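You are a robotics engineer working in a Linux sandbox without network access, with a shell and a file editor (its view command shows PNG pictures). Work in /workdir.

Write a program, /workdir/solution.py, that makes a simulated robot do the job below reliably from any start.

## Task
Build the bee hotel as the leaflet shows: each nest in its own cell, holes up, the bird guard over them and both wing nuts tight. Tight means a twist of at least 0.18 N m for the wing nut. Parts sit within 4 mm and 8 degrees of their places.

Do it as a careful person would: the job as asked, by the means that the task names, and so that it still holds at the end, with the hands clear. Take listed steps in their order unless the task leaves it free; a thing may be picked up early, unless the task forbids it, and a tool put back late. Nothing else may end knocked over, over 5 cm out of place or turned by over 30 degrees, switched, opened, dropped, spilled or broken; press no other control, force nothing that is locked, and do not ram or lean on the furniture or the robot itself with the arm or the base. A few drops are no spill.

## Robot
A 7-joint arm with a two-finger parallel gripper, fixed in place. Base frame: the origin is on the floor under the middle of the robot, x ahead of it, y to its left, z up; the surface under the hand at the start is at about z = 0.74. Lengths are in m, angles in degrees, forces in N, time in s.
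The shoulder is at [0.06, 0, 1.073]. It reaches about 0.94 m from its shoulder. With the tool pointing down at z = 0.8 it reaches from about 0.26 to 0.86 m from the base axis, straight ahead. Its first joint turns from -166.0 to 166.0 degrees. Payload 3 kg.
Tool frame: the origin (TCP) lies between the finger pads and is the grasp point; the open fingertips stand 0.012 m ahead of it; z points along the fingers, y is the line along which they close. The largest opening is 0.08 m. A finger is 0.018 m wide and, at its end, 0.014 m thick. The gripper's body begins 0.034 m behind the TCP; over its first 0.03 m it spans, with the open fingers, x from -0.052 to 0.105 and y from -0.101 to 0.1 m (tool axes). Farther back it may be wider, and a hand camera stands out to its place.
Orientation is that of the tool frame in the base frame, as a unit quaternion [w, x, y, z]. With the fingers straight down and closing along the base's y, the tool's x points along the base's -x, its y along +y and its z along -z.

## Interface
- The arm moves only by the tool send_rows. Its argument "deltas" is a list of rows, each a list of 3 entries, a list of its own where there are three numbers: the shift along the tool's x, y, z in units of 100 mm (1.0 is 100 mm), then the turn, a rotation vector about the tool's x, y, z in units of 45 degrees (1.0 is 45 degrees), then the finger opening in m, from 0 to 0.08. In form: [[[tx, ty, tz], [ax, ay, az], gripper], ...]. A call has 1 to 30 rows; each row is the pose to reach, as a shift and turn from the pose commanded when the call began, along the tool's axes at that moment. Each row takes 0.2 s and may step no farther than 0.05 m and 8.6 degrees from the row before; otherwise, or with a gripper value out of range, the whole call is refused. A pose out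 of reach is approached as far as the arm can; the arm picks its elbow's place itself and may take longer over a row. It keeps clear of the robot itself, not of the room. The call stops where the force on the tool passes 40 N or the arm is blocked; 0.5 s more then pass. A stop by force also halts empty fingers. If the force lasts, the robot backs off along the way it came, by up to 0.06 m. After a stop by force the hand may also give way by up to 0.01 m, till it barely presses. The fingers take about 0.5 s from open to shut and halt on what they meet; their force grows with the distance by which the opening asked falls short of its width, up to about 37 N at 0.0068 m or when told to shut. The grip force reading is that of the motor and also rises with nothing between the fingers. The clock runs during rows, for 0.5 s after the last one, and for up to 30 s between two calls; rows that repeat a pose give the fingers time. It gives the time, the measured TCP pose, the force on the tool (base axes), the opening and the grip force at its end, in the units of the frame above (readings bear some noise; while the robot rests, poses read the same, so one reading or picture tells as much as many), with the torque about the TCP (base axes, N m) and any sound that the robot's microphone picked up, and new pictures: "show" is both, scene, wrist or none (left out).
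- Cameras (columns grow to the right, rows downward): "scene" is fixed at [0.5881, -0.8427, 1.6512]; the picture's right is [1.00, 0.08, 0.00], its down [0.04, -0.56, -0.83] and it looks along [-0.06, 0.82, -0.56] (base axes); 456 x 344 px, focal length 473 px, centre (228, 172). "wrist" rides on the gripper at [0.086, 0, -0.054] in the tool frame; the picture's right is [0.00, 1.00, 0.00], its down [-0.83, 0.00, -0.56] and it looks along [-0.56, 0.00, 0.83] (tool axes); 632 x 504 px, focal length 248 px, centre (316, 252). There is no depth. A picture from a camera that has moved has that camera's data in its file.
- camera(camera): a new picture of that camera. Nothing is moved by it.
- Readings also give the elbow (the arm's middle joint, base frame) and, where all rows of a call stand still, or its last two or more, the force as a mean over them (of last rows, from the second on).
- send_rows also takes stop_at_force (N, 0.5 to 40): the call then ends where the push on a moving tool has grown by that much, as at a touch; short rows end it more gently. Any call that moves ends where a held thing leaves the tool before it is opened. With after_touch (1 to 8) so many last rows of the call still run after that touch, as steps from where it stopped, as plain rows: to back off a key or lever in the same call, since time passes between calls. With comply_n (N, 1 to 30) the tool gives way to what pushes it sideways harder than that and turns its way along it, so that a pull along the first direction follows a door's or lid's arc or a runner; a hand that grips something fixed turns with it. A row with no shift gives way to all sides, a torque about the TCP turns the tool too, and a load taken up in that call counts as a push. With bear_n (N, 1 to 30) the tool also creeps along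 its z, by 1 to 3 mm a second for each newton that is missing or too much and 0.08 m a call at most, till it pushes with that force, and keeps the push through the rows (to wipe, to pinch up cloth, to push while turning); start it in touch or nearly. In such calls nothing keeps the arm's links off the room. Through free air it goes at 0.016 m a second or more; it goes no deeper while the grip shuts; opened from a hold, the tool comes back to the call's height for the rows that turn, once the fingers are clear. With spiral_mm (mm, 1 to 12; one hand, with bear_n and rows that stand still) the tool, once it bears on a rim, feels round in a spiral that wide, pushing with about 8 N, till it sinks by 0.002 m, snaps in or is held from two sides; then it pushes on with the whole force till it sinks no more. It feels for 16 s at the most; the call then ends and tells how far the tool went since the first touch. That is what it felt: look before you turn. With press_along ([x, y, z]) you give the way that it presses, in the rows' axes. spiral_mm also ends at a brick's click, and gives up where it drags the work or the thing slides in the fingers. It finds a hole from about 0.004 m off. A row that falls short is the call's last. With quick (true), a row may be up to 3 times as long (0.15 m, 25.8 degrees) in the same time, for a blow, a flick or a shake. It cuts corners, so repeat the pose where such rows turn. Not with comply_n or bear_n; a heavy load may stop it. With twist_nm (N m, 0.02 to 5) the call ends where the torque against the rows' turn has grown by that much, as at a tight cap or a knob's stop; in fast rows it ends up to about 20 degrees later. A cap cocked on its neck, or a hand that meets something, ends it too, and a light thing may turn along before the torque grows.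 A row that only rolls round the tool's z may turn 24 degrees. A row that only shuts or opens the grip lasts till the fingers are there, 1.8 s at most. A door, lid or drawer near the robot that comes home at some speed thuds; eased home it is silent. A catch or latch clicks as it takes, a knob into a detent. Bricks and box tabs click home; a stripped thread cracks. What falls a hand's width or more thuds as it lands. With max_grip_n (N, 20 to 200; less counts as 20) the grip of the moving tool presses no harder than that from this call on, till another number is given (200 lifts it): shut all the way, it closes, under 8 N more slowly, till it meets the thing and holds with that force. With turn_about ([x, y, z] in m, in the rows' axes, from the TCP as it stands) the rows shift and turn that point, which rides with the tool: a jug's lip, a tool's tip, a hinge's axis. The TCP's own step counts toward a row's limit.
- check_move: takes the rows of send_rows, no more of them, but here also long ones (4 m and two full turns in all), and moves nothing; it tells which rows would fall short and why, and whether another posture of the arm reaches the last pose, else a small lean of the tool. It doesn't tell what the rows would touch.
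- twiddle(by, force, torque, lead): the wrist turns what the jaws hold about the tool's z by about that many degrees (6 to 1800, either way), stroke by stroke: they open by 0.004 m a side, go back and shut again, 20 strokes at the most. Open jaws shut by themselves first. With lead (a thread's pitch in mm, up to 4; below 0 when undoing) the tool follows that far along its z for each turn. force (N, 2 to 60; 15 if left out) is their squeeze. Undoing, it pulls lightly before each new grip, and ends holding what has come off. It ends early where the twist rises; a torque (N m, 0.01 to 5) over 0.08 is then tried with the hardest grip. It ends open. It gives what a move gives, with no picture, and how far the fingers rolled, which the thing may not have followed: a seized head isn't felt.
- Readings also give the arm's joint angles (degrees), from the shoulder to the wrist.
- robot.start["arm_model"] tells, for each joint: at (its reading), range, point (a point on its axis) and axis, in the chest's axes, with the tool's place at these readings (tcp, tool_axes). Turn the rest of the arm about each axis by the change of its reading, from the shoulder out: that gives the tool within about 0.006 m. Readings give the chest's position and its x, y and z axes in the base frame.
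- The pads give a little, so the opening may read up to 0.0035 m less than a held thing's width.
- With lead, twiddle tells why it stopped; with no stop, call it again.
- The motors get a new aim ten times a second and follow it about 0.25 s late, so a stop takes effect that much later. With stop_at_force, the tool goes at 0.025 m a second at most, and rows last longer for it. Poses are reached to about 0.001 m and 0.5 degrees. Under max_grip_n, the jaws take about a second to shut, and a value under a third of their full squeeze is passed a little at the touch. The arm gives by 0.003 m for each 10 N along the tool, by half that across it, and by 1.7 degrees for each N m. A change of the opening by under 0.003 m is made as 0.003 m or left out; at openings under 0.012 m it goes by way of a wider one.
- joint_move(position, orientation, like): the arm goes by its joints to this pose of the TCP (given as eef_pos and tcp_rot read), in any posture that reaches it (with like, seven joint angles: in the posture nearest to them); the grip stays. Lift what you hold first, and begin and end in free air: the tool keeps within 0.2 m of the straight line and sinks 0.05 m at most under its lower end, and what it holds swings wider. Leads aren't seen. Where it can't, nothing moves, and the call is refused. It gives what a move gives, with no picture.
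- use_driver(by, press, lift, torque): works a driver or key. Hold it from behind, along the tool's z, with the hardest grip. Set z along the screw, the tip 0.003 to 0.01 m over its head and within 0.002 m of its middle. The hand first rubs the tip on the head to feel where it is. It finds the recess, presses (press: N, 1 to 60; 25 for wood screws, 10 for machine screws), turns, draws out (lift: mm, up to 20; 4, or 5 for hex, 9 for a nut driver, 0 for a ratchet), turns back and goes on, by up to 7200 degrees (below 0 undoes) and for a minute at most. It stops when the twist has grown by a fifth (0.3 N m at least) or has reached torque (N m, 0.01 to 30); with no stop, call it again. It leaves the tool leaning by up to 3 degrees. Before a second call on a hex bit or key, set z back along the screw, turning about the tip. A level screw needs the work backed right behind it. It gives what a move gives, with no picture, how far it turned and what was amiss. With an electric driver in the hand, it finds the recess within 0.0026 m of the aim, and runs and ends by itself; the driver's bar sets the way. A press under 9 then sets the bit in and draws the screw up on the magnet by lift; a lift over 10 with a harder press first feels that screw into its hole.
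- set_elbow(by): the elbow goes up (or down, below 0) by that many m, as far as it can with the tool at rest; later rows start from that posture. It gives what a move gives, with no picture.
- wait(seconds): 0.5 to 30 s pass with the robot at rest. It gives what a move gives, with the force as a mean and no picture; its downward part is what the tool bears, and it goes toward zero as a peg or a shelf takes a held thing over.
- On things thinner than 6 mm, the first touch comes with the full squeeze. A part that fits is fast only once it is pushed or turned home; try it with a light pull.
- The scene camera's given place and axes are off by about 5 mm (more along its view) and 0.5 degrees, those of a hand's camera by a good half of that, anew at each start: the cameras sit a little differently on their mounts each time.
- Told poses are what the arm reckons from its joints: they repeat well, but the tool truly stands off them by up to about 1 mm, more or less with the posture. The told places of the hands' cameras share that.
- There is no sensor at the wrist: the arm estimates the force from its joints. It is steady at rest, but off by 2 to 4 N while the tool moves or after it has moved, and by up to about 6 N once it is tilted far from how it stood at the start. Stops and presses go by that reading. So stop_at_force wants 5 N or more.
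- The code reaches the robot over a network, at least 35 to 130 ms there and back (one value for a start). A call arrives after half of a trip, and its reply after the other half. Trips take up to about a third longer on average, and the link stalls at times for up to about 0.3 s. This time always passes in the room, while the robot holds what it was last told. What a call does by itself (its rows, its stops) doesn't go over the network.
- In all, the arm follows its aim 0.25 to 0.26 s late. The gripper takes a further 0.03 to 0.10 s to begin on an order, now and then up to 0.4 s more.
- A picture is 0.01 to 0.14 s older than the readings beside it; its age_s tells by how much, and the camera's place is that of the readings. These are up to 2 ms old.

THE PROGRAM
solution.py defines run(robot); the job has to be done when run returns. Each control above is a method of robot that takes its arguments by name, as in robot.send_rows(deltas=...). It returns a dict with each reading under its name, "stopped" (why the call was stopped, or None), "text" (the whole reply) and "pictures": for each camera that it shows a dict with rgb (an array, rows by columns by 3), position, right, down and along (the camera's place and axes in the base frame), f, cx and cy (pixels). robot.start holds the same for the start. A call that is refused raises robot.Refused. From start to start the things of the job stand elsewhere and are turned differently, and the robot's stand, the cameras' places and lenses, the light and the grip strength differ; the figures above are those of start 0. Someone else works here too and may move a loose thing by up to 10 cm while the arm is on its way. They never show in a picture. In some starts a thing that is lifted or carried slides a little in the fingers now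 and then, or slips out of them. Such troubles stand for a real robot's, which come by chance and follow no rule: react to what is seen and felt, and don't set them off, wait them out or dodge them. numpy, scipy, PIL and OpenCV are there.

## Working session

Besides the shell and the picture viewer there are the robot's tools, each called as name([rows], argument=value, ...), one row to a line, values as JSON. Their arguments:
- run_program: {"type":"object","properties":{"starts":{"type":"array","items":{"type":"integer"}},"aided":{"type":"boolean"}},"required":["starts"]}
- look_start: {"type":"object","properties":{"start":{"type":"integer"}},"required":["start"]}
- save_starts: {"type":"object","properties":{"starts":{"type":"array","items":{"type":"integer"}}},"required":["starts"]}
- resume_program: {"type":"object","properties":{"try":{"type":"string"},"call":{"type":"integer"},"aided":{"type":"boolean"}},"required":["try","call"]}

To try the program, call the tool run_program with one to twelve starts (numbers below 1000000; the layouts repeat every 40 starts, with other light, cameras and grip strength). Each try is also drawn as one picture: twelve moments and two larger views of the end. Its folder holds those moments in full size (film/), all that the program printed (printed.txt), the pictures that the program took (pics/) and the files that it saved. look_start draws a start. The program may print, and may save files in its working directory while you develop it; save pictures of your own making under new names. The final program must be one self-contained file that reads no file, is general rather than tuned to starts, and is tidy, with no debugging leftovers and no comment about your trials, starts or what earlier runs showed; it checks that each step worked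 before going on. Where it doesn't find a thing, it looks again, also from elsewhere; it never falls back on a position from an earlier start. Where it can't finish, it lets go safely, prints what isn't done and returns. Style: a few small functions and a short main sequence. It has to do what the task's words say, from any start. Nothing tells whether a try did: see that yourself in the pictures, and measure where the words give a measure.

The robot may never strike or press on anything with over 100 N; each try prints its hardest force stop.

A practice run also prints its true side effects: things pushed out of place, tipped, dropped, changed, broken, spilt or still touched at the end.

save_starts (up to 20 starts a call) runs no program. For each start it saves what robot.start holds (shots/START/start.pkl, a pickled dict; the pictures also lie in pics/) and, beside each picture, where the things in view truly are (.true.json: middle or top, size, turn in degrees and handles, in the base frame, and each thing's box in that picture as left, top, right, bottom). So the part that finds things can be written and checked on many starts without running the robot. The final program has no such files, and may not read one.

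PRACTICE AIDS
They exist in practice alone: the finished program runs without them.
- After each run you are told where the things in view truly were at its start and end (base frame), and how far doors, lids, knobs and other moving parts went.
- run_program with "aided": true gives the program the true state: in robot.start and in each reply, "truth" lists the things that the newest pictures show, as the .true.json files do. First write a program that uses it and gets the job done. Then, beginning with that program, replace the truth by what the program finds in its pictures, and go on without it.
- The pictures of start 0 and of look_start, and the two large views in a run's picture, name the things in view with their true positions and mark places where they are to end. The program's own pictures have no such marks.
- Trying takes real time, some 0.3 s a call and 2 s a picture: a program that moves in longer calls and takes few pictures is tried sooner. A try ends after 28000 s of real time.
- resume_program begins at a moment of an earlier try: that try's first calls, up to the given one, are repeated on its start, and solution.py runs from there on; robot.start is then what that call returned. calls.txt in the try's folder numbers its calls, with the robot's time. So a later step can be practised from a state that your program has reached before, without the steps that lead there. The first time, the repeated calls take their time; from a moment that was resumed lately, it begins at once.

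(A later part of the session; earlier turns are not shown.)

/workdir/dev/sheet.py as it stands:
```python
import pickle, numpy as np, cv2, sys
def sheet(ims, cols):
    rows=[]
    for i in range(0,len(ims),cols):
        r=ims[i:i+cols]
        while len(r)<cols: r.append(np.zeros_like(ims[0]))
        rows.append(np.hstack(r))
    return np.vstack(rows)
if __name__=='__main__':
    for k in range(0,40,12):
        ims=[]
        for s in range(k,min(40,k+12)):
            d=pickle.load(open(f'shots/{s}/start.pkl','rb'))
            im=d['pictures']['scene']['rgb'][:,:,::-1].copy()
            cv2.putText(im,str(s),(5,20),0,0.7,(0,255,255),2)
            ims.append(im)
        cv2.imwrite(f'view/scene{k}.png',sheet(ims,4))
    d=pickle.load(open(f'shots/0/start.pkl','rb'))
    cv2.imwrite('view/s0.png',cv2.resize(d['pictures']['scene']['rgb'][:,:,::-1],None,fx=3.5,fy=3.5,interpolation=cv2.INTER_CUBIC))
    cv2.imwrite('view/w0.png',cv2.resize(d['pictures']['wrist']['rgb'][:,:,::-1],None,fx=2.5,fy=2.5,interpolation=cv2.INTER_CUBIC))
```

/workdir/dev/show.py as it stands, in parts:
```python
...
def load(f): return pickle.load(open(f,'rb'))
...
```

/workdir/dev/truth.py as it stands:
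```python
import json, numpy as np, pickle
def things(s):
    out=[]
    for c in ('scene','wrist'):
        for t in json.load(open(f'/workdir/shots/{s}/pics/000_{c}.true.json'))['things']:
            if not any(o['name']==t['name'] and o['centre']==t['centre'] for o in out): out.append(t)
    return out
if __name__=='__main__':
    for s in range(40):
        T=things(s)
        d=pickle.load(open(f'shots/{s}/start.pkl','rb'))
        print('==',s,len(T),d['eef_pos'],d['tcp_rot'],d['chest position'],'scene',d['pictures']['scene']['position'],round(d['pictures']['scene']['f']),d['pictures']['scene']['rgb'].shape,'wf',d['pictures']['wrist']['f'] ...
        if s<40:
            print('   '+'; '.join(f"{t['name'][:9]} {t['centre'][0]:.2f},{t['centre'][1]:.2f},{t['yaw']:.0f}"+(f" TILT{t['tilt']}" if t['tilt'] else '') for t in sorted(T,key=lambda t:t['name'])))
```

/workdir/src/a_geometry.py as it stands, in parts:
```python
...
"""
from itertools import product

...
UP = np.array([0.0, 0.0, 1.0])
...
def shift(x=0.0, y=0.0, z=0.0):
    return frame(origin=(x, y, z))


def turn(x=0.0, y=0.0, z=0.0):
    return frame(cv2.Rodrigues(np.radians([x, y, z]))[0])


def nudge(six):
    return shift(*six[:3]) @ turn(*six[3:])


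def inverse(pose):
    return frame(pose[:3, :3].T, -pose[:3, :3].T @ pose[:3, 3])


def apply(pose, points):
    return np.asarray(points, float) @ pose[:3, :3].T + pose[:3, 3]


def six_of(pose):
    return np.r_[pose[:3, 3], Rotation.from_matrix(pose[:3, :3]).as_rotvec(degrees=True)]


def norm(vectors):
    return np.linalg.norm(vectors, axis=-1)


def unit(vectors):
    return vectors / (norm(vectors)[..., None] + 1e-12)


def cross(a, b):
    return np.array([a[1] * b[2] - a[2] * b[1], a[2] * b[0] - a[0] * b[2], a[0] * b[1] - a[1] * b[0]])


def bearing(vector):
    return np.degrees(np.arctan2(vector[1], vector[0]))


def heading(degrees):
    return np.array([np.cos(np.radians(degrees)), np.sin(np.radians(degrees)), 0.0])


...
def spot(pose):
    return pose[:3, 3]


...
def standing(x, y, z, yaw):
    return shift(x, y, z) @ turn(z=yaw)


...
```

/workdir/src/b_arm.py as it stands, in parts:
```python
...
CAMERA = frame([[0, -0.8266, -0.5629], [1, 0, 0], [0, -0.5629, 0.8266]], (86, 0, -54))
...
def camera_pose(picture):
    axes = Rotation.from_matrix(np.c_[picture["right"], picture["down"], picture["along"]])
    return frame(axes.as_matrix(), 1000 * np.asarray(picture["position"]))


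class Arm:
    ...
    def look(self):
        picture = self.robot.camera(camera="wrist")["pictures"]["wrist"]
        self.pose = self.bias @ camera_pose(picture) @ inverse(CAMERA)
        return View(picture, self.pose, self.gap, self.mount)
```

```bash
cd /workdir; cat > src/c_shapes.py <<'EOF'
# ---------------------------------------------------------------- shapes

def circle(x, y, radius, count=16):
    return np.array([[x, y] + radius * heading(a)[:2] for a in np.arange(count) * 360 / count])


def rectangle(x0, x1, y0, y1):
    return np.array([(x0, y0), (x1, y0), (x1, y1), (x0, y1)], float)


def beads(a, b, step, least=2):
    count = max(least, int(norm(np.subtract(b, a)) / step))
    return np.add(a, np.outer((np.arange(count) + 0.5) / count, np.subtract(b, a)))


class Shape:
    """A thing in its own frame: convex bodies, the edges that show, and points on its skin."""

    def __init__(self, step=5.0):
        self.step, self.firsts, self.rods, self.bores = step, [], [], []
        self.planes, self.edges, self.skin = np.zeros((0, 4)), np.zeros((0, 6)), np.zeros((0, 3))

    def stroke(self, a, b):
        points = beads(a, b, self.step)
        return np.c_[points, np.tile(unit(np.subtract(b, a)), (len(points), 1))]

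    def line(self, *corners):
        self.edges = np.vstack([self.edges, *(self.stroke(a, b) for a, b in zip(corners, corners[1:]))])

    def loop(self, outline, z):
        self.line(*[(x, y, z) for x, y in [*outline, outline[0]]])

    def ring(self, x, y, z, radius):
        out = circle(0, 0, 1, max(8, int(6.3 * radius / self.step)))
        rim = np.c_[[x, y] + radius * out, np.full(len(out), z), -out[:, 1], out[:, 0], np.zeros(len(out))]
        self.edges = np.vstack([self.edges, rim])

    def bore(self, x, y, z, radius):
        self.bores.append((x, y, radius))
        self.ring(x, y, z, radius)

    def prism(self, outline, low, high, lined=False):
        outline = np.array(outline, float)
        sides = np.roll(outline, -1, 0) - outline
        normals = unit(sides[:, ::-1] * [1, -1])
        normals *= np.sign(normals[0] @ (outline[0] - outline.mean(0)))
        walls = np.c_[normals, np.zeros(len(sides)), -(normals * outline).sum(1)]
        self.firsts.append(len(self.planes))
        self.planes = np.vstack([self.planes, walls, (0, 0, 1, -high), (0, 0, -1, low)])
        rim = np.vstack([outline, *(beads(a, a + side, 5, 0) for a, side in zip(outline, sides))])
        layers = [np.c_[rim, np.full(len(rim), z)] for z in np.linspace(high, low, 2 + int((high - low) / 12))]
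        grid = np.mgrid[rim[:, 0].min():rim[:, 0].max():8, rim[:, 1].min():rim[:, 1].max():8].reshape(2, -1).T
        lid = grid[(grid @ normals.T + walls[:, 3]).max(1) < -2]
        self.skin = np.vstack([self.skin, *layers, np.c_[lid, np.full(len(lid), high)]])
        if lined:
            self.loop(outline, low)
            self.loop(outline, high)
            for x, y in outline if high - low > 10 else []:
                self.line((x, y, low), (x, y, high))
        return self

    def box(self, x0, x1, y0, y1, low, high, lined=False):
        return self.prism(rectangle(x0, x1, y0, y1), low, high, lined)

    def rod(self, x, y, radius, low, high):
        self.rods.append((x, y, radius, low, high))
        return self.prism(circle(x, y, radius), low, high)

    def join(self, other, pose):
        self.firsts += [first + len(self.planes) for first in other.firsts]
        self.planes = np.vstack([self.planes, other.planes @ inverse(pose)])
        self.edges = np.vstack([self.edges, np.c_[apply(pose, other.edges[:, :3]), other.edges[:, 3:] @ pose[:3, :3].T]])
        self.skin = np.vstack([self.skin, apply(pose, other.skin)])
        return self

    def gaps(self, points):
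        """How far each point lies outside the shape; below 0 it lies inside."""
        heights = self.planes[:, :3] @ points.T + self.planes[:, 3:]
        return np.min([body.max(0) for body in np.split(heights, self.firsts[1:])], 0)

    def hides(self, points, eye, margin):
        """Which points are out of the eye's sight behind the shape, swollen by the margin."""
        heights = self.planes[:, :3] @ points.T + self.planes[:, 3:] - margin
        slopes = self.planes[:, :3] @ (eye - points).T + 1e-9
        enter = np.maximum.reduceat(np.where(slopes < 0, -heights / slopes, 0), self.firsts)
        leave = np.minimum.reduceat(np.where(slopes > 0, -heights / slopes, 1), self.firsts)
        return (np.maximum(enter, 0) < np.minimum(leave, 1)).any(0)

    def contour(self, eye):
        """Points and directions of the edges that face the eye."""
        edges = [self.edges]
        for x, y, radius, low, high in self.rods:
            sight = eye[:2] - (x, y)
            for side in (-1, 1) if norm(sight) > radius else ():
                graze = bearing(sight) + side * np.degrees(np.arccos(radius / norm(sight)))
                foot = (x, y, 0) + radius * heading(graze)
                edges.append(self.stroke(foot + low * UP, foot + high * UP))
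        edges = np.vstack(edges)
        return edges[~self.hides(edges[:, :3], eye, -0.15)]


def hand_shape(opening):
    hand = Shape()
    for side in (-1, 1):
        hand.box(-9, 9, side * opening / 2, side * (opening / 2 + 14), -10, 12)
        hand.box(-10.5, 10.5, side * (opening / 2 + 6), side * (opening / 2 + 27), -34, -10)
    for box in [(-21, 21, -102, 102, -60, -34), (-32, 32, -102, 102, -110, -60), (-53, 0, -17, 17, -82, -43),
                (0, 75, -7, 7, -100, -62), (-50, 50, -50, 50, -270, -105), (70, 108, -13, 13, -85, -46)]:
        hand.box(*box)
    return hand


def case_shape():
    case = Shape().box(-96, 96, -67, 59, 0, 12)
    case.line((-96, 57, 82), (-96, -67, 82), (96, -67, 82), (96, 57, 82))
    case.line((-96, 45, 0), (-96, -67, 0), (96, -67, 0), (96, 45, 0))
    case.line((-84, 67, 82), (84, 67, 82))
    for s in (-1, 1):
        case.box(s * 89, s * 96, -67, 59, 0, 82).box(-89, 89, s * 60, s * 67, 0, 82).rod(0, s * 61, 2.8, 82, 147)
        case.ring(0, s * 61, 149, 2.1)
        case.line((s * 96, -67, 0), (s * 96, -67, 82))
        case.prism([(0, 137.8), (s * 110, 60.9), (s * 110, 49.3), (0, 125.8)], 0, 94)
        case.line((0, 137.8, 94), (s * 110, 60.9, 94), (s * 110, 49.3, 94), (0, 125.8, 94))
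        case.line((0, 137.8, 0), (s * 110, 60.9, 0), (s * 110, 60.9, 94))
        case.box(-25.7, 25.7, s * 55, s * 60, 12, 82).line((-24, s * 55, 82), (24, s * 55, 82))
        for t in (-1, 1):
            case.box(s * 84, s * 89, t * 3.3, t * 60, 12, 82).box(s * 32.3, s * 84, t * 55, t * 60, 12, 82)
            case.line((s * 84, t * 5, 82), (s * 84, t * 55, 82), (s * 34, t * 55, 82))
    return case


def divider_shape(length, slots, low, high):
    divider = Shape(4).box(-length / 2, length / 2, -3, 3, *((0, low) if low else (high, 70)))
    ends = [-length / 2, *(slot + side * 3.4 for slot in slots for side in (-1, 1)), length / 2]
    for x0, x1 in zip(ends[::2], ends[1::2]):
        divider.box(x0, x1, -3, 3, low, high)
        divider.loop(rectangle(x0, x1, -3, 3), 70 if low else 0)
    divider.loop(rectangle(ends[0], ends[-1], -3, 3), 0 if low else 70)
    for x, y in product(ends, (-3, 3)):
        divider.line(*[(x, y, z) for z in ((0, 70) if abs(x) == length / 2 else (low, high))])
    return divider


def block_shape(rows, pitch, radius):
    block = Shape(3).box(-25, 25, -25, 25, 0, 90, lined=True)
    for x, y in product((np.arange(rows) - (rows - 1) / 2) * pitch, repeat=2):
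        block.bore(x, y, 90, radius)
    return block


def round_shape(radius, height, rings, bores=(), step=3):
    shape = Shape(step).rod(0, 0, radius, 0, height)
    for z, r in rings:
        shape.ring(0, 0, z, r)
    for x, y, r in bores:
        shape.bore(x, y, height, r)
    return shape


def guard_shape():
    guard = Shape(4).box(-9, 9, -61, 61, 0, 15.7)
    for s in (-1, 1):
        guard.box(s * 88, s * 96, -67, 67, 0, 4.5).box(-96, 96, s * 59, s * 67, 0, 4.5).rod(0, s * 61, 11, 4.5, 15.7)
        guard.ring(0, s * 61, 15.7, 11)
        guard.bore(0, s * 61, 15.7, 3.3)
        guard.line((s * 9, -54, 15.7), (s * 9, 54, 15.7))
        for x, y in ((96, 67), (88, 59)):
            guard.line((s * 12, -y, 4.5), (s * x, -y, 4.5), (s * x, y, 4.5), (s * 12, y, 4.5))
    return guard.box(-88, 88, -59, 59, 2, 3.5)


def nut_shape():
    nut = round_shape(8.5, 12.3, [(0, 8.5), (12.3, 8.5)], [(0, 0, 3)], step=2)
    for s in (-1, 1):
        nut.box(s * 8, s * 16, -2, 2, 6, 15).box(s * 12, s * 18.5, -2, 2, 12, 22)
        nut.loop(rectangle(s * 12, s * 18.5, -2, 2), 22)
    return nut


def board_shape():
    board = Shape(6).box(-100, 160, -146, 23, 0, 15, lined=True)
    for x, y, half in ((0, 0, 83), (-28, -62, 54), (-28, -120, 54)):
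        for side in (-1, 1):
            board.box(x - half, x + half, y + side * 3.3, y + side * 10, 15, 27.5)
    return board.box(68, 72, -64, -60, 15, 27).box(68, 72, -122, -118, 15, 27)


def leaflet_shape():
    leaflet = Shape(12).join(Shape(12).box(-214, 214, 0, 306, -4, 0, lined=True), turn(x=60))
    return leaflet.box(-190, 190, 70, 190, 0, 120)


EOF
cat > src/d_vision.py <<'EOF'
# ---------------------------------------------------------------- seeing

def sample(image, pixels):
    """The image's values at an array of (column, row) places."""
    places = np.asarray(pixels, np.float32)
    return cv2.remap(image, places, None, cv2.INTER_LINEAR, borderMode=cv2.BORDER_CONSTANT)


class View:
    """A wrist picture with its edge slopes and its colours relative to the table's."""

    def __init__(self, picture, arm):
        self.arm, self.hand, self.fingers = arm, arm.pose, hand_shape(arm.gap)
        self.focal, self.centre = picture["f"], np.array([picture["cx"], picture["cy"]]) - 0.5
        image = cv2.GaussianBlur(np.asarray(picture["rgb"], np.float32), None, 0.6)
        self.slopes = [cv2.Scharr(image, -1, *order) / 32 for order in ((1, 0), (0, 1))]
        red, green, blue = np.moveaxis(image, 2, 0)
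        teal = (np.minimum(green, blue) > 1.12 * red) & (green > 0.9 * blue) & (green > 50)
        table = np.median(image[teal], 0) if teal.mean() > 0.02 else np.array([90, 135, 130])
        self.tint = np.log((image + 8) / (table + 8)).astype(np.float32)

    @property
    def camera(self):
        return self.hand @ self.arm.mount

    def pixels(self, seen):
        return seen[..., :2] / np.maximum(seen[..., 2:], 1) * self.focal + self.centre

    @cached_property
    def ridges(self):
        """For eight directions, how much each pixel looks like an edge across that direction."""
        across, down = self.slopes
        xx, xy, yy = (np.einsum("ijk,ijk->ij", a, b) for a, b in ((across, across), (across, down), (down, down)))
        strength, angle = np.sqrt(xx + yy), np.arctan2(2 * xy, xx - yy)
        strength /= strength + 12
        ridges = [strength * np.maximum(np.cos(angle - k * np.pi / 4), 0) ** 2 for k in range(8)]
        return np.stack([cv2.GaussianBlur(cv2.dilate(ridge, np.ones((2, 2))), None, 0.8) for ridge in ridges])

    def trace(self, shape, pose, others):
        """The shape's visible edge points: pixels, normals, and how they move with the pose and the camera."""
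        eye, to_camera = spot(self.camera), inverse(self.camera) @ pose
        edges = shape.contour(apply(inverse(pose), eye))
        seen = apply(to_camera, edges[:, :3])
        pixels = self.pixels(seen)
        keep = (seen[:, 2] > 20) & (pixels > 4).all(1) & (pixels < (627, 460)).all(1)
        blockers = [(other.shape, other.pose, -0.5) for other in others]
        for blocker, place, margin in [(self.fingers.part(5), self.hand, 1.0), *blockers]:
            points = apply(inverse(place) @ pose, edges[keep, :3])
            keep[keep] = ~blocker.hides(points, apply(inverse(place), eye), margin)
        edges, seen, pixels = edges[keep], seen[keep], pixels[keep]
        lens = np.zeros((len(seen), 2, 3))
        lens[:, [0, 1], [0, 1]], lens[:, :, 2] = 1, -seen[:, :2] / seen[:, 2:]
        lens *= self.focal / seen[:, 2, None, None]
        turned = lens @ to_camera[:3, :3]
        normals = unit(np.einsum("nij,nj->ni", turned, edges[:, 3:]))[:, ::-1] * [1, -1]
        rates = np.dstack([turned, np.radians(np.cross(edges[:, None, :3], turned)),
                           -lens, -np.radians(np.cross(seen[:, None], lens))])
        return pixels, normals, rates

    def offsets(self, pixels, normals, reach):
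        """How far along each normal the nearest strong edge lies, and how strong it is."""
        steps = np.arange(-reach - 0.5, reach + 0.6, 0.5)
        places = pixels[:, None] + steps[:, None] * normals[:, None]
        across, down = (sample(slope, places) for slope in self.slopes)
        slopes = norm(across * normals[:, 0, None, None] + down * normals[:, 1, None, None])
        before, here, after = slopes[:, :-2], slopes[:, 1:-1], slopes[:, 2:]
        peaks = here * (here >= before) * (here > after)
        best = np.arange(len(pixels)), (peaks * np.exp(-(steps[1:-1] / reach) ** 2)).argmax(1)
        bend = np.minimum(before[best] - 2 * here[best] + after[best], -1e-6)
        return steps[1:-1][best[1]] + np.clip(0.25 * (before[best] - after[best]) / bend, -0.5, 0.5), peaks[best]


def coarse_step(views, traces, slack):
    """The nudge within the slack that lays the most edge points on edges of their direction."""
    dice, best = np.random.default_rng(0), np.zeros(6)
    for spread in (1.0, 0.4, 0.15):
        tries = np.vstack([best, best + dice.uniform(-spread, spread, (int(300 + 1500 * spread), 6)) * slack])
        scores, count = 0, 0
        for view, (pixels, normals, rates) in zip(views, traces):
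            some = dice.permutation(len(pixels))[:400 // len(views)]
            places = np.rint(pixels[some, :, None] + rates[some, :, :6] @ tries.T).astype(int)
            way = np.rint(np.arctan2(normals[some, 1], normals[some, 0]) * 8 / np.pi).astype(int) % 8
            scores += view.ridges[way[:, None], places[:, 1].clip(0, 503), places[:, 0].clip(0, 631)].sum(0)
            count += len(some)
        best = tries[np.argmax(scores / max(count, 1) - 0.01 * ((tries / (slack + 1e-6)) ** 2).sum(1))]
    return best


def fit(shape, pose, views, slack, others=(), mount_slack=np.zeros(6)):
    """Lays the shape's edges on the pictures'; gives its pose and the share of its edges that were met."""
    slack, share = np.asarray(slack, float), 0.0
    prior = np.r_[slack, mount_slack]
    traces = [view.trace(shape, pose, others) for view in views]
    views, traces = zip(*[(view, trace) for view, trace in zip(views, traces) if len(trace[0]) > 11] or [(None, None)])
    if views[0] is None:
        return pose, None
    moved = np.r_[coarse_step(views, traces, slack), np.zeros(6)]
    for reach in (5.0, 4.0, 3.0, 2.0, 1.5, 1.5) if mount_slack.any() else (2.5, 1.5, 1.5):
        rows, misses, strengths = [np.zeros((0, 12))], [[]], [[]]
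        for view in views:
            pixels, normals, rates = view.trace(shape, pose @ nudge(moved[:6]), others)
            if len(pixels):
                miss, strength = view.offsets(pixels, normals, reach)
                rows, misses = rows + [np.einsum("ni,nij->nj", normals, rates)], misses + [miss]
                strengths.append(strength)
        rows, misses, strengths = np.vstack(rows) * prior, np.hstack(misses), np.hstack(strengths)
        step = np.zeros(12)
        for _ in range(6):
            weights = np.clip(strengths / 12 - 0.15, 0, 1) / (1 + ((misses - rows @ step) / (0.3 * reach)) ** 2)
            step = np.linalg.solve(rows.T * weights @ rows + np.eye(12), rows.T @ (weights * misses) - moved / (prior + 1e-9))
        moved += step * prior
        views[0].arm.mount = views[0].arm.mount @ nudge(step[6:] * mount_slack)
        share = ((abs(misses - rows @ step) < 0.8) & (strengths > 4)).sum() / max(len(misses), 12)
    return pose @ nudge(moved[:6]), share


EOF
python - <<'EOF'
s=open('/workdir/src/a_geometry.py').read()
s=s.replace("from itertools import product","from functools import cached_property, lru_cache\nfrom itertools import product")
open('/workdir/src/a_geometry.py','w').write(s)
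s=open('/workdir/src/b_arm.py').read()
s=s.replace("View(picture, self.pose, self.gap, self.mount)","View(picture, self)")
open('/workdir/src/b_arm.py','w').write(s)
s=open('/workdir/src/c_shapes.py').read()
s=s.replace('''def hand_shape(opening):
    hand = Shape()
    for side in (-1, 1):
        hand.box(-9, 9, side * opening / 2, side * (opening / 2 + 14), -10, 12)
        hand.box(-10.5, 10.5, side * (opening / 2 + 6), side * (opening / 2 + 27), -34, -10)
    for box in [(-21, 21, -102, 102, -60, -34), (-32, 32, -102, 102, -110, -60), (-53, 0, -17, 17, -82, -43),
                (0, 75, -7, 7, -100, -62), (-50, 50, -50, 50, -270, -105), (70, 108, -13, 13, -85, -46)]:
        hand.box(*box)
    return hand
''','''def fingers_shape(opening):
    fingers = Shape().box(-21, 21, -102, 102, -60, -34)
    for side in (-1, 1):
        fingers.box(-9, 9, side * opening / 2, side * (opening / 2 + 14), -10, 12)
        fingers.box(-10.5, 10.5, side * (opening / 2 + 6), side * (opening / 2 + 27), -34, -10)
    return fingers


@lru_cache(None)
def hand_shape(opening):
    hand = fingers_shape(opening).box(-32, 32, -102, 102, -110, -60).box(-50, 50, -50, 50, -270, -105)
    return hand.box(-53, 0, -17, 17, -82, -43).box(0, 75, -7, 7, -100, -62).box(70, 108, -13, 13, -85, -46)
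''')
open('/workdir/src/c_shapes.py','w').write(s)
s=open('/workdir/src/d_vision.py').read()
s=s.replace("hand_shape(arm.gap)","fingers_shape(arm.gap)").replace("self.fingers.part(5)","self.fingers")
open('/workdir/src/d_vision.py','w').write(s)
EOF
cat > dev/off.py <<'EOF'
"""Offline helpers: load run pictures as Views."""
import sys,glob,json,os,pickle,time,re
sys.path.insert(0,'/workdir/dev')
for f in sorted(glob.glob('/workdir/src/*.py')): exec(compile(open(f).read(),f,'exec'))
from sheet import sheet
import truth as _t
class FakeArm:
    def __init__(s): s.mount=CAMERA; s.gap=80; s.bias=np.eye(4)
def picture(f):
    p=json.load(open(f[:-4]+'.json')); p['rgb']=cv2.imread(f)[...,::-1].copy(); return p
def mkview(p,arm,gap=80):
    arm.pose=arm.bias@camera_pose(p)@inverse(CAMERA); arm.gap=gap; v=View(p,arm); v.rgb=p['rgb']; return v
def run_dir(r): return glob.glob(f'/workdir/runs/{r}*')[0] if not os.path.isdir(r) else r
def run_views(r,which=slice(1,9),arm=None):
    arm=arm or FakeArm(); fs=sorted(glob.glob(run_dir(r)+'/pics/*_wrist.png'))[which]
    return arm,[mkview(picture(f),arm) for f in fs]
KEY={'bee hotel case':'case','long divider':'long','short divider':'short','spacer':'spacer','pale nest block':'pale','reed bundle':'reed','red nest block':'red','grey nest block':'grey','brown nest block':'brown','nest log':'log','bird guard':'guard','wing nut':'nut'}
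def true_pose(t):
    c=1000*np.array(t['centre']); n=KEY.get(t['name']); P=standing(*c,t['yaw'])
    if n=='case': return P@shift(0,-35.4,-74.5)
    if n=='spacer' and t['tilt']>45: return P@turn(y=90)@shift(z=-19)
    return P@shift(z=-{'long':35,'short':35,'spacer':19,'guard':8,'nut':11}.get(n,45))
def truths(start): return [(KEY[t['name']],true_pose(t)) for t in _t.things(start%40) if t['name'] in KEY]
def overlay(v,items,fx=2,box=None,others=()):
    pts=[v.trace(s,p,others)[0] for s,p in items]; allp=np.vstack(pts+[np.zeros((0,2))])
    if box is None: x0,y0,x1,y1=0,0,632,470
    elif len(box)==2:
        c=(allp.max(0)+allp.min(0))/2 if len(allp) else np.array([316,252]); x0,y0=np.clip(c-np.array(box)/2,0,np.array([632,504])-box).astype(int); x1,y1=x0+box[0],y0+box[1]
    else: x0,y0,x1,y1=box
    im=cv2.resize(v.rgb[y0:y1,x0:x1,::-1],None,fx=fx,fy=fx,interpolation=cv2.INTER_CUBIC)
    for p in (allp+0.5-[x0,y0])*fx-0.5: cv2.circle(im,(int(round(p[0])),int(round(p[1]))),1 if fx>1.5 else 0,(255,0,255),-1)
    return im
np.set_printoptions(precision=2,suppress=True,linewidth=160)
EOF
cat > /tmp/t.py <<'EOF'
import sys; sys.path.insert(0,'/workdir/dev')
from off import *
S=dict(case=case_shape(),long=divider_shape(176,(-29,29),35,70),short=divider_shape(118.5,(0,),0,35),spacer=round_shape(6.5,38,[(0,6.5),(38,6.5)],[(0,0,3.6)],2),
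 pale=block_shape(3,16.5,3.5),red=block_shape(5,9,2.3),grey=block_shape(2,32,3.8),brown=block_shape(4,12,2.3),
 log=round_shape(25,90,[(0,25),(90,23.3)],[(0,0,2.6)]+[(x,y,2.6) for x,y in circle(0,0,13.5,6)]),reed=round_shape(25,75,[(0,25),(75,25),(90,23.6)]).rod(0,0,23.6,75,90),guard=guard_shape(),nut=nut_shape())
for r in (52,41,56,44):
    arm,V=run_views(f'008_start{r}',slice(1,13)); T=truths(r); P=dict(T)['case']
    t=time.time(); Q,sh=fit(S['case'],P,V,[10,10,0,0,0,4],mount_slack=np.array([3,3,4,.5,.5,.5])); print(r,time.time()-t,sh,six_of(inverse(P)@Q),six_of(inverse(CAMERA)@arm.mount))
    ims=[]
    for n,P in T:
        t=time.time(); vs=sorted(V[:8],key=lambda v:norm((spot(v.camera)-spot(P))[:2]))[:2]; lying=P[2,2]<.5
        Q,sh=fit(S[n],P@nudge([0,0,0,0,0,0] if lying else [3,-2,0,0,0,3]),vs,[0,5,5,8,0,0] if lying else [6,6,0,0,0,6]); print(f'   {n:7s} {time.time()-t:.2f}s',sh and round(sh,2),six_of(inverse(P)@Q))
        ims.append(overlay(vs[0],[(S[n],Q)],*((1.5,(240,160)) if n in('case','guard','long') else (3,(120,80)))))
    if r==52: cv2.imwrite('view/a.png',sheet(ims,4))
EOF
python /tmp/t.py
```

```text
52 0.5075516700744629 0.876358695652174 [0.11 0.47 0.   0.   0.   0.1 ] [-0.1   0.51  1.53  0.02 -0.15 -0.06]
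   case    0.04s 0.95 [0.1  0.5  0.   0.   0.   0.11]
   long    0.03s 0.71 [-1.05  0.72  0.    0.    0.   -0.36]
   short   0.02s 0.76 [-1.11  1.14  0.    0.    0.   -0.35]
   spacer  0.01s 0.44 [ 0.   -0.37  2.06 -4.26  0.    0.  ]
   short   0.02s 0.77 [-1.07  1.24  0.    0.    0.   -0.3 ]
   spacer  0.01s 0.86 [-1.44  0.53  0.    0.    0.    3.  ]
   pale    0.03s 0.82 [-1.18  0.26  0.    0.    0.    0.58]
   reed    0.02s 0.73 [ 1.55 -0.71  0.    0.    0.    3.  ]
   red     0.03s 0.93 [ 0.63  1.22  0.    0.    0.   -0.37]
   grey    0.02s 0.83 [ 0.57 -1.42  0.    0.    0.    0.87]
   brown   0.03s 0.87 [ 0.35  1.96  0.    0.    0.   -0.12]
   reed    0.02s 0.69 [-0.01 -1.56  0.    0.    0.    3.  ]
   log     0.02s 0.79 [-0.32  0.98  0.    0.    0.    0.17]
   guard   0.03s 0.94 [-1.71  0.15  0.    0.    0.   -0.08]
   nut     0.01s 0.92 [-1.84  0.59  0.    0.    0.   -0.86]
   nut     0.01s 0.9 [-1.14  1.25  0.    0.    0.   -0.22]
41 0.32238173484802246 0.8884832392963823 [-0.87 -1.8   0.    0.    0.   -0.47] [ 3.39 -1.97 -2.01 -0.17 -0.33 -0.01]
   case    0.04s 0.96 [-1.06 -1.73  0.    0.    0.   -0.47]
   long    0.02s 0.64 [ 0.88 -0.52  0.    0.    0.    0.06]
   short   0.02s 0.85 [ 1.47 -0.58  0.    0.    0.    0.15]
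   spacer  0.01s 0.92 [-0.63  1.55  0.    0.    0.    3.  ]
   short   0.02s 0.78 [ 0.97 -0.25  0.    0.    0.    0.19]
   spacer  0.01s 0.82 [0.98 0.81 0.   0.   0.   3.  ]
   pale    0.02s 0.93 [ 2.07  0.11  0.    0.    0.   -0.03]
   reed    0.02s 0.72 [0.29 1.06 0.   0.   0.   3.  ]
   red     0.04s 0.89 [-2.18  1.37  0.    0.    0.    0.22]
   grey    0.02s 0.91 [-1.37 -0.1   0.    0.    0.    0.21]
   brown   0.02s 0.83 [ 1.2  -2.24  0.    0.    0.   -0.14]
   reed    0.02s 0.75 [ 1.12 -1.93  0.    0.    0.    3.  ]
   log     0.02s 0.9 [0.88 0.47 0.   0.   0.   0.47]
   guard   0.03s 0.94 [2.34 1.35 0.   0.   0.   0.37]
   nut     0.01s 0.93 [ 2.11 -0.31  0.    0.    0.    0.07]
   nut     0.01s 0.91 [1.22 0.07 0.   0.   0.   0.42]
56 0.28710031509399414 0.8887195121951219 [ 0.57 -0.85  0.    0.    0.    0.42] [-0.94 -1.55  3.26 -0.14 -0.13  0.07]
   case    0.03s 0.96 [ 0.54 -0.84  0.    0.    0.    0.41]
   long    0.02s 0.86 [-0.02 -0.68  0.    0.    0.   -0.05]
   short   0.02s 0.78 [ 0.91 -0.39  0.    0.    0.   -0.17]
   spacer  0.01s 0.94 [0.06 0.53 0.   0.   0.   3.  ]
   short   0.02s 0.79 [ 0.6  -0.85  0.    0.    0.    0.04]
   spacer  0.01s 0.41 [ 0.   -5.46  5.64  3.83  0.   -0.  ]
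   pale    0.02s 0.78 [-1.09 -1.6   0.    0.    0.   -0.27]
   reed    0.05s 0.72 [-0.29 -0.16  0.    0.    0.    3.  ]
   red     0.02s 0.88 [-0.09  0.89  0.    0.    0.    0.03]
   grey    0.02s 0.89 [ 0.69 -1.14  0.    0.    0.    0.35]
   brown   0.02s 0.82 [-0.75 -1.41  0.    0.    0.    0.1 ]
   reed    0.02s 0.72 [1.   1.13 0.   0.   0.   3.  ]
   log     0.02s 0.91 [-1.05  0.35  0.    0.    0.    0.86]
   guard   0.03s 0.94 [ 1.1  -0.59  0.    0.    0.    0.04]
   nut     0.01s 0.95 [ 0.55 -1.09  0.    0.    0.    0.25]
   nut     0.01s 0.89 [ 0.03 -0.62  0.    0.    0.    0.2 ]
44 0.2651975154876709 0.8677105831533477 [ 1.37  1.48  0.    0.    0.   -0.38] [ 1.42 -2.68  6.09 -0.14 -0.21 -0.07]
   case    0.03s 0.97 [ 1.36  1.55  0.    0.    0.   -0.43]
   long    0.02s 0.75 [-0.77  1.52  0.    0.    0.   -0.04]
   short   0.02s 0.87 [-0.71  1.62  0.    0.    0.    0.07]
   spacer  0.01s 0.81 [-1.96  0.55  0.    0.    0.    3.  ]
   short   0.02s 0.74 [-0.44  2.21  0.    0.    0.    0.07]
   spacer  0.01s 0.82 [1.66 1.33 0.   0.   0.   3.  ]
   pale    0.02s 0.86 [-1.73  0.47  0.    0.    0.    0.19]
   reed    0.04s 0.76 [ 3.01 -0.11  0.    0.    0.    3.  ]
   red     0.02s 0.83 [ 0.93 -1.35  0.    0.    0.    0.55]
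   grey    0.02s 0.73 [-2.03  1.46  0.    0.    0.    0.41]
   brown   0.02s 0.89 [0.63 1.88 0.   0.   0.   0.17]
   reed    0.02s 0.71 [-2.91  0.57  0.    0.    0.    3.  ]
   log     0.02s 0.82 [ 2.04 -1.02  0.    0.    0.    0.61]
   guard   0.03s 0.97 [-1.32  2.53  0.    0.    0.   -0.27]
   nut     0.01s 0.86 [-0.38  1.75  0.    0.    0.   -0.63]
   nut     0.01s 0.8 [-0.42  2.07  0.    0.    0.    0.19]
```

View /workdir/view/a.png

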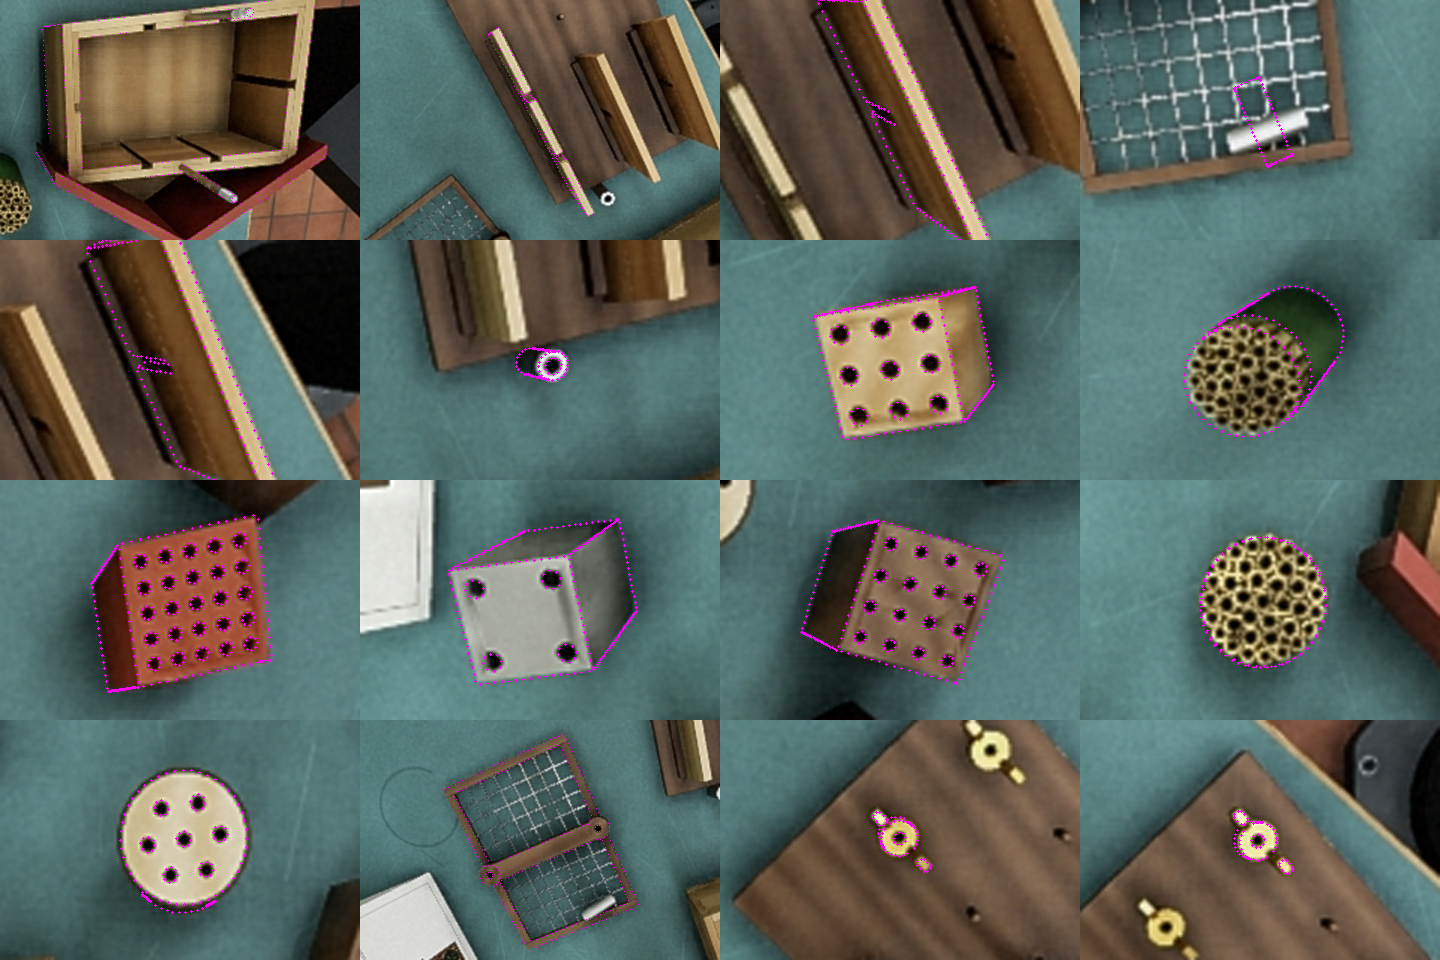

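```bash
cd /workdir; sed -i 's/return P@turn(y=90)@shift(z=-19)/return P@turn(x=90)@shift(z=-19)/' dev/off.py; cat > /tmp/t.py <<'EOF'
import sys; sys.path.insert(0,'/workdir/dev')
from off import *
S=dict(case=case_shape(),long=divider_shape(176,(-29,29),35,70),short=divider_shape(118.5,(0,),0,35),spacer=round_shape(6.5,38,[(0,6.5),(38,6.5)],[(0,0,3.6)],2),
 pale=block_shape(3,16.5,3.5),red=block_shape(5,9,2.3),grey=block_shape(2,32,3.8),brown=block_shape(4,12,2.3),
 log=round_shape(25,90,[(0,25),(90,23.3)],[(0,0,2.6)]+[(x,y,2.6) for x,y in circle(0,0,13.5,6)]),reed=round_shape(25,75,[(0,25),(75,25),(90,23.6)]).rod(0,0,23.6,75,90),guard=guard_shape(),nut=nut_shape(),board=board_shape())
H=dict(case=94,long=70,short=70,spacer=38,guard=4.5,nut=12.3,board=15)
from collections import defaultdict
C=defaultdict(list)
def stat(V,T):
  for n,P in T+[('board',dict(T)['long']@shift(z=-15))]:
    lying=P[2,2]<.5
    for v in V:
        q=apply(inverse(v.camera),spot(P)); uv=v.pixels(q)
        if not(20<uv[0]<610 and 20<uv[1]<300) or norm((spot(v.camera)-spot(P))[:2])>300: continue
        Q,sh=fit(S[n],P,[v],[5,0,5,0,5,0] if lying else [6,6,0,0,0,3])
        if not sh or sh<0.55: continue
        h=H.get(n,90); g=np.mgrid[-150:160:1.,-150:150:1.].reshape(2,-1).T; g=np.c_[g,np.full(len(g),h-1.5)]
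        k=S[n].gaps(g)<-1.2
        for x,y,r in S[n].bores: k&=norm(g[:,:2]-(x,y))>r+1.2
        pts=g[k]+[0,0,1.5]
        if lying: pts=np.array([(x,0,z) for x in(-4,-2,0,2,4) for z in range(3,36,2)])
        uv=v.pixels(apply(inverse(v.camera)@Q,pts)); uv=uv[(uv[:,1]<315)&(uv[:,1]>0)&(uv[:,0]>0)&(uv[:,0]<631)][:30000]
        if len(uv)<5: continue
        t=sample(v.tint,uv[None])[0]; t=np.c_[t.mean(1),t[:,0]-t[:,1],t[:,2]-t[:,1]]
        C[n+'L'*int(lying)].append(np.median(t,0))
for r in (52,41,56,44):
    arm,V=run_views(f'008_start{r}',slice(1,13)); T=truths(r); P=dict(T)['case']
    fit(S['case'],P,V,[10,10,0,0,0,4],mount_slack=np.array([3,3,4,.5,.5,.5])); stat(V,T)
for s in range(40):
    a=FakeArm(); stat([mkview(picture(f'shots/{s}/pics/000_wrist.png'),a)],truths(s))
for n,c in C.items(): c=np.array(c); print(f'{n:8s}',len(c),np.median(c,0),c.std(0),c.min(0),c.max(0))
EOF
python /tmp/t.py
```

```text
case     31 [-0.23  0.97 -0.17] [0.12 0.22 0.07] [-0.56  0.39 -0.37] [-0.11  1.07 -0.12]
long     28 [ 0.46  0.34 -0.16] [0.06 0.06 0.03] [ 0.35  0.19 -0.24] [ 0.58  0.43 -0.1 ]
short    77 [ 0.38  0.43 -0.27] [0.07 0.06 0.04] [ 0.21  0.25 -0.38] [ 0.53  0.51 -0.17]
spacerL  16 [ 0.44  0.33 -0.  ] [0.09 0.03 0.02] [ 0.28  0.24 -0.05] [0.58 0.35 0.01]
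spacer   54 [0.43 0.28 0.03] [0.1  0.04 0.03] [ 0.24  0.21 -0.03] [0.67 0.35 0.08]
pale     26 [ 0.34  0.44 -0.29] [0.05 0.04 0.03] [ 0.22  0.36 -0.37] [ 0.42  0.49 -0.24]
reed     47 [-0.16  0.44 -0.42] [0.09 0.05 0.06] [-0.41  0.35 -0.6 ] [-0.03  0.61 -0.22]
red      21 [-0.14  0.94 -0.31] [0.06 0.08 0.03] [-0.25  0.77 -0.42] [-0.03  1.13 -0.28]
grey     20 [ 0.29  0.31 -0.03] [0.05 0.04 0.03] [ 0.19  0.26 -0.13] [0.36 0.47 0.  ]
brown    16 [-0.13  0.56 -0.27] [0.05 0.05 0.03] [-0.24  0.51 -0.36] [-0.07  0.74 -0.22]
log      30 [ 0.46  0.36 -0.16] [0.05 0.04 0.04] [ 0.36  0.29 -0.29] [ 0.53  0.53 -0.01]
guard    13 [-0.19  0.59 -0.27] [0.06 0.02 0.01] [-0.32  0.54 -0.28] [-0.09  0.62 -0.24]
nut      49 [ 0.18  0.41 -0.56] [0.2  0.09 0.17] [-0.15  0.2  -0.79] [ 0.56  0.55 -0.02]
board    29 [-0.51  0.58 -0.25] [0.07 0.03 0.05] [-0.72  0.48 -0.42] [-0.4   0.64 -0.2 ]
```

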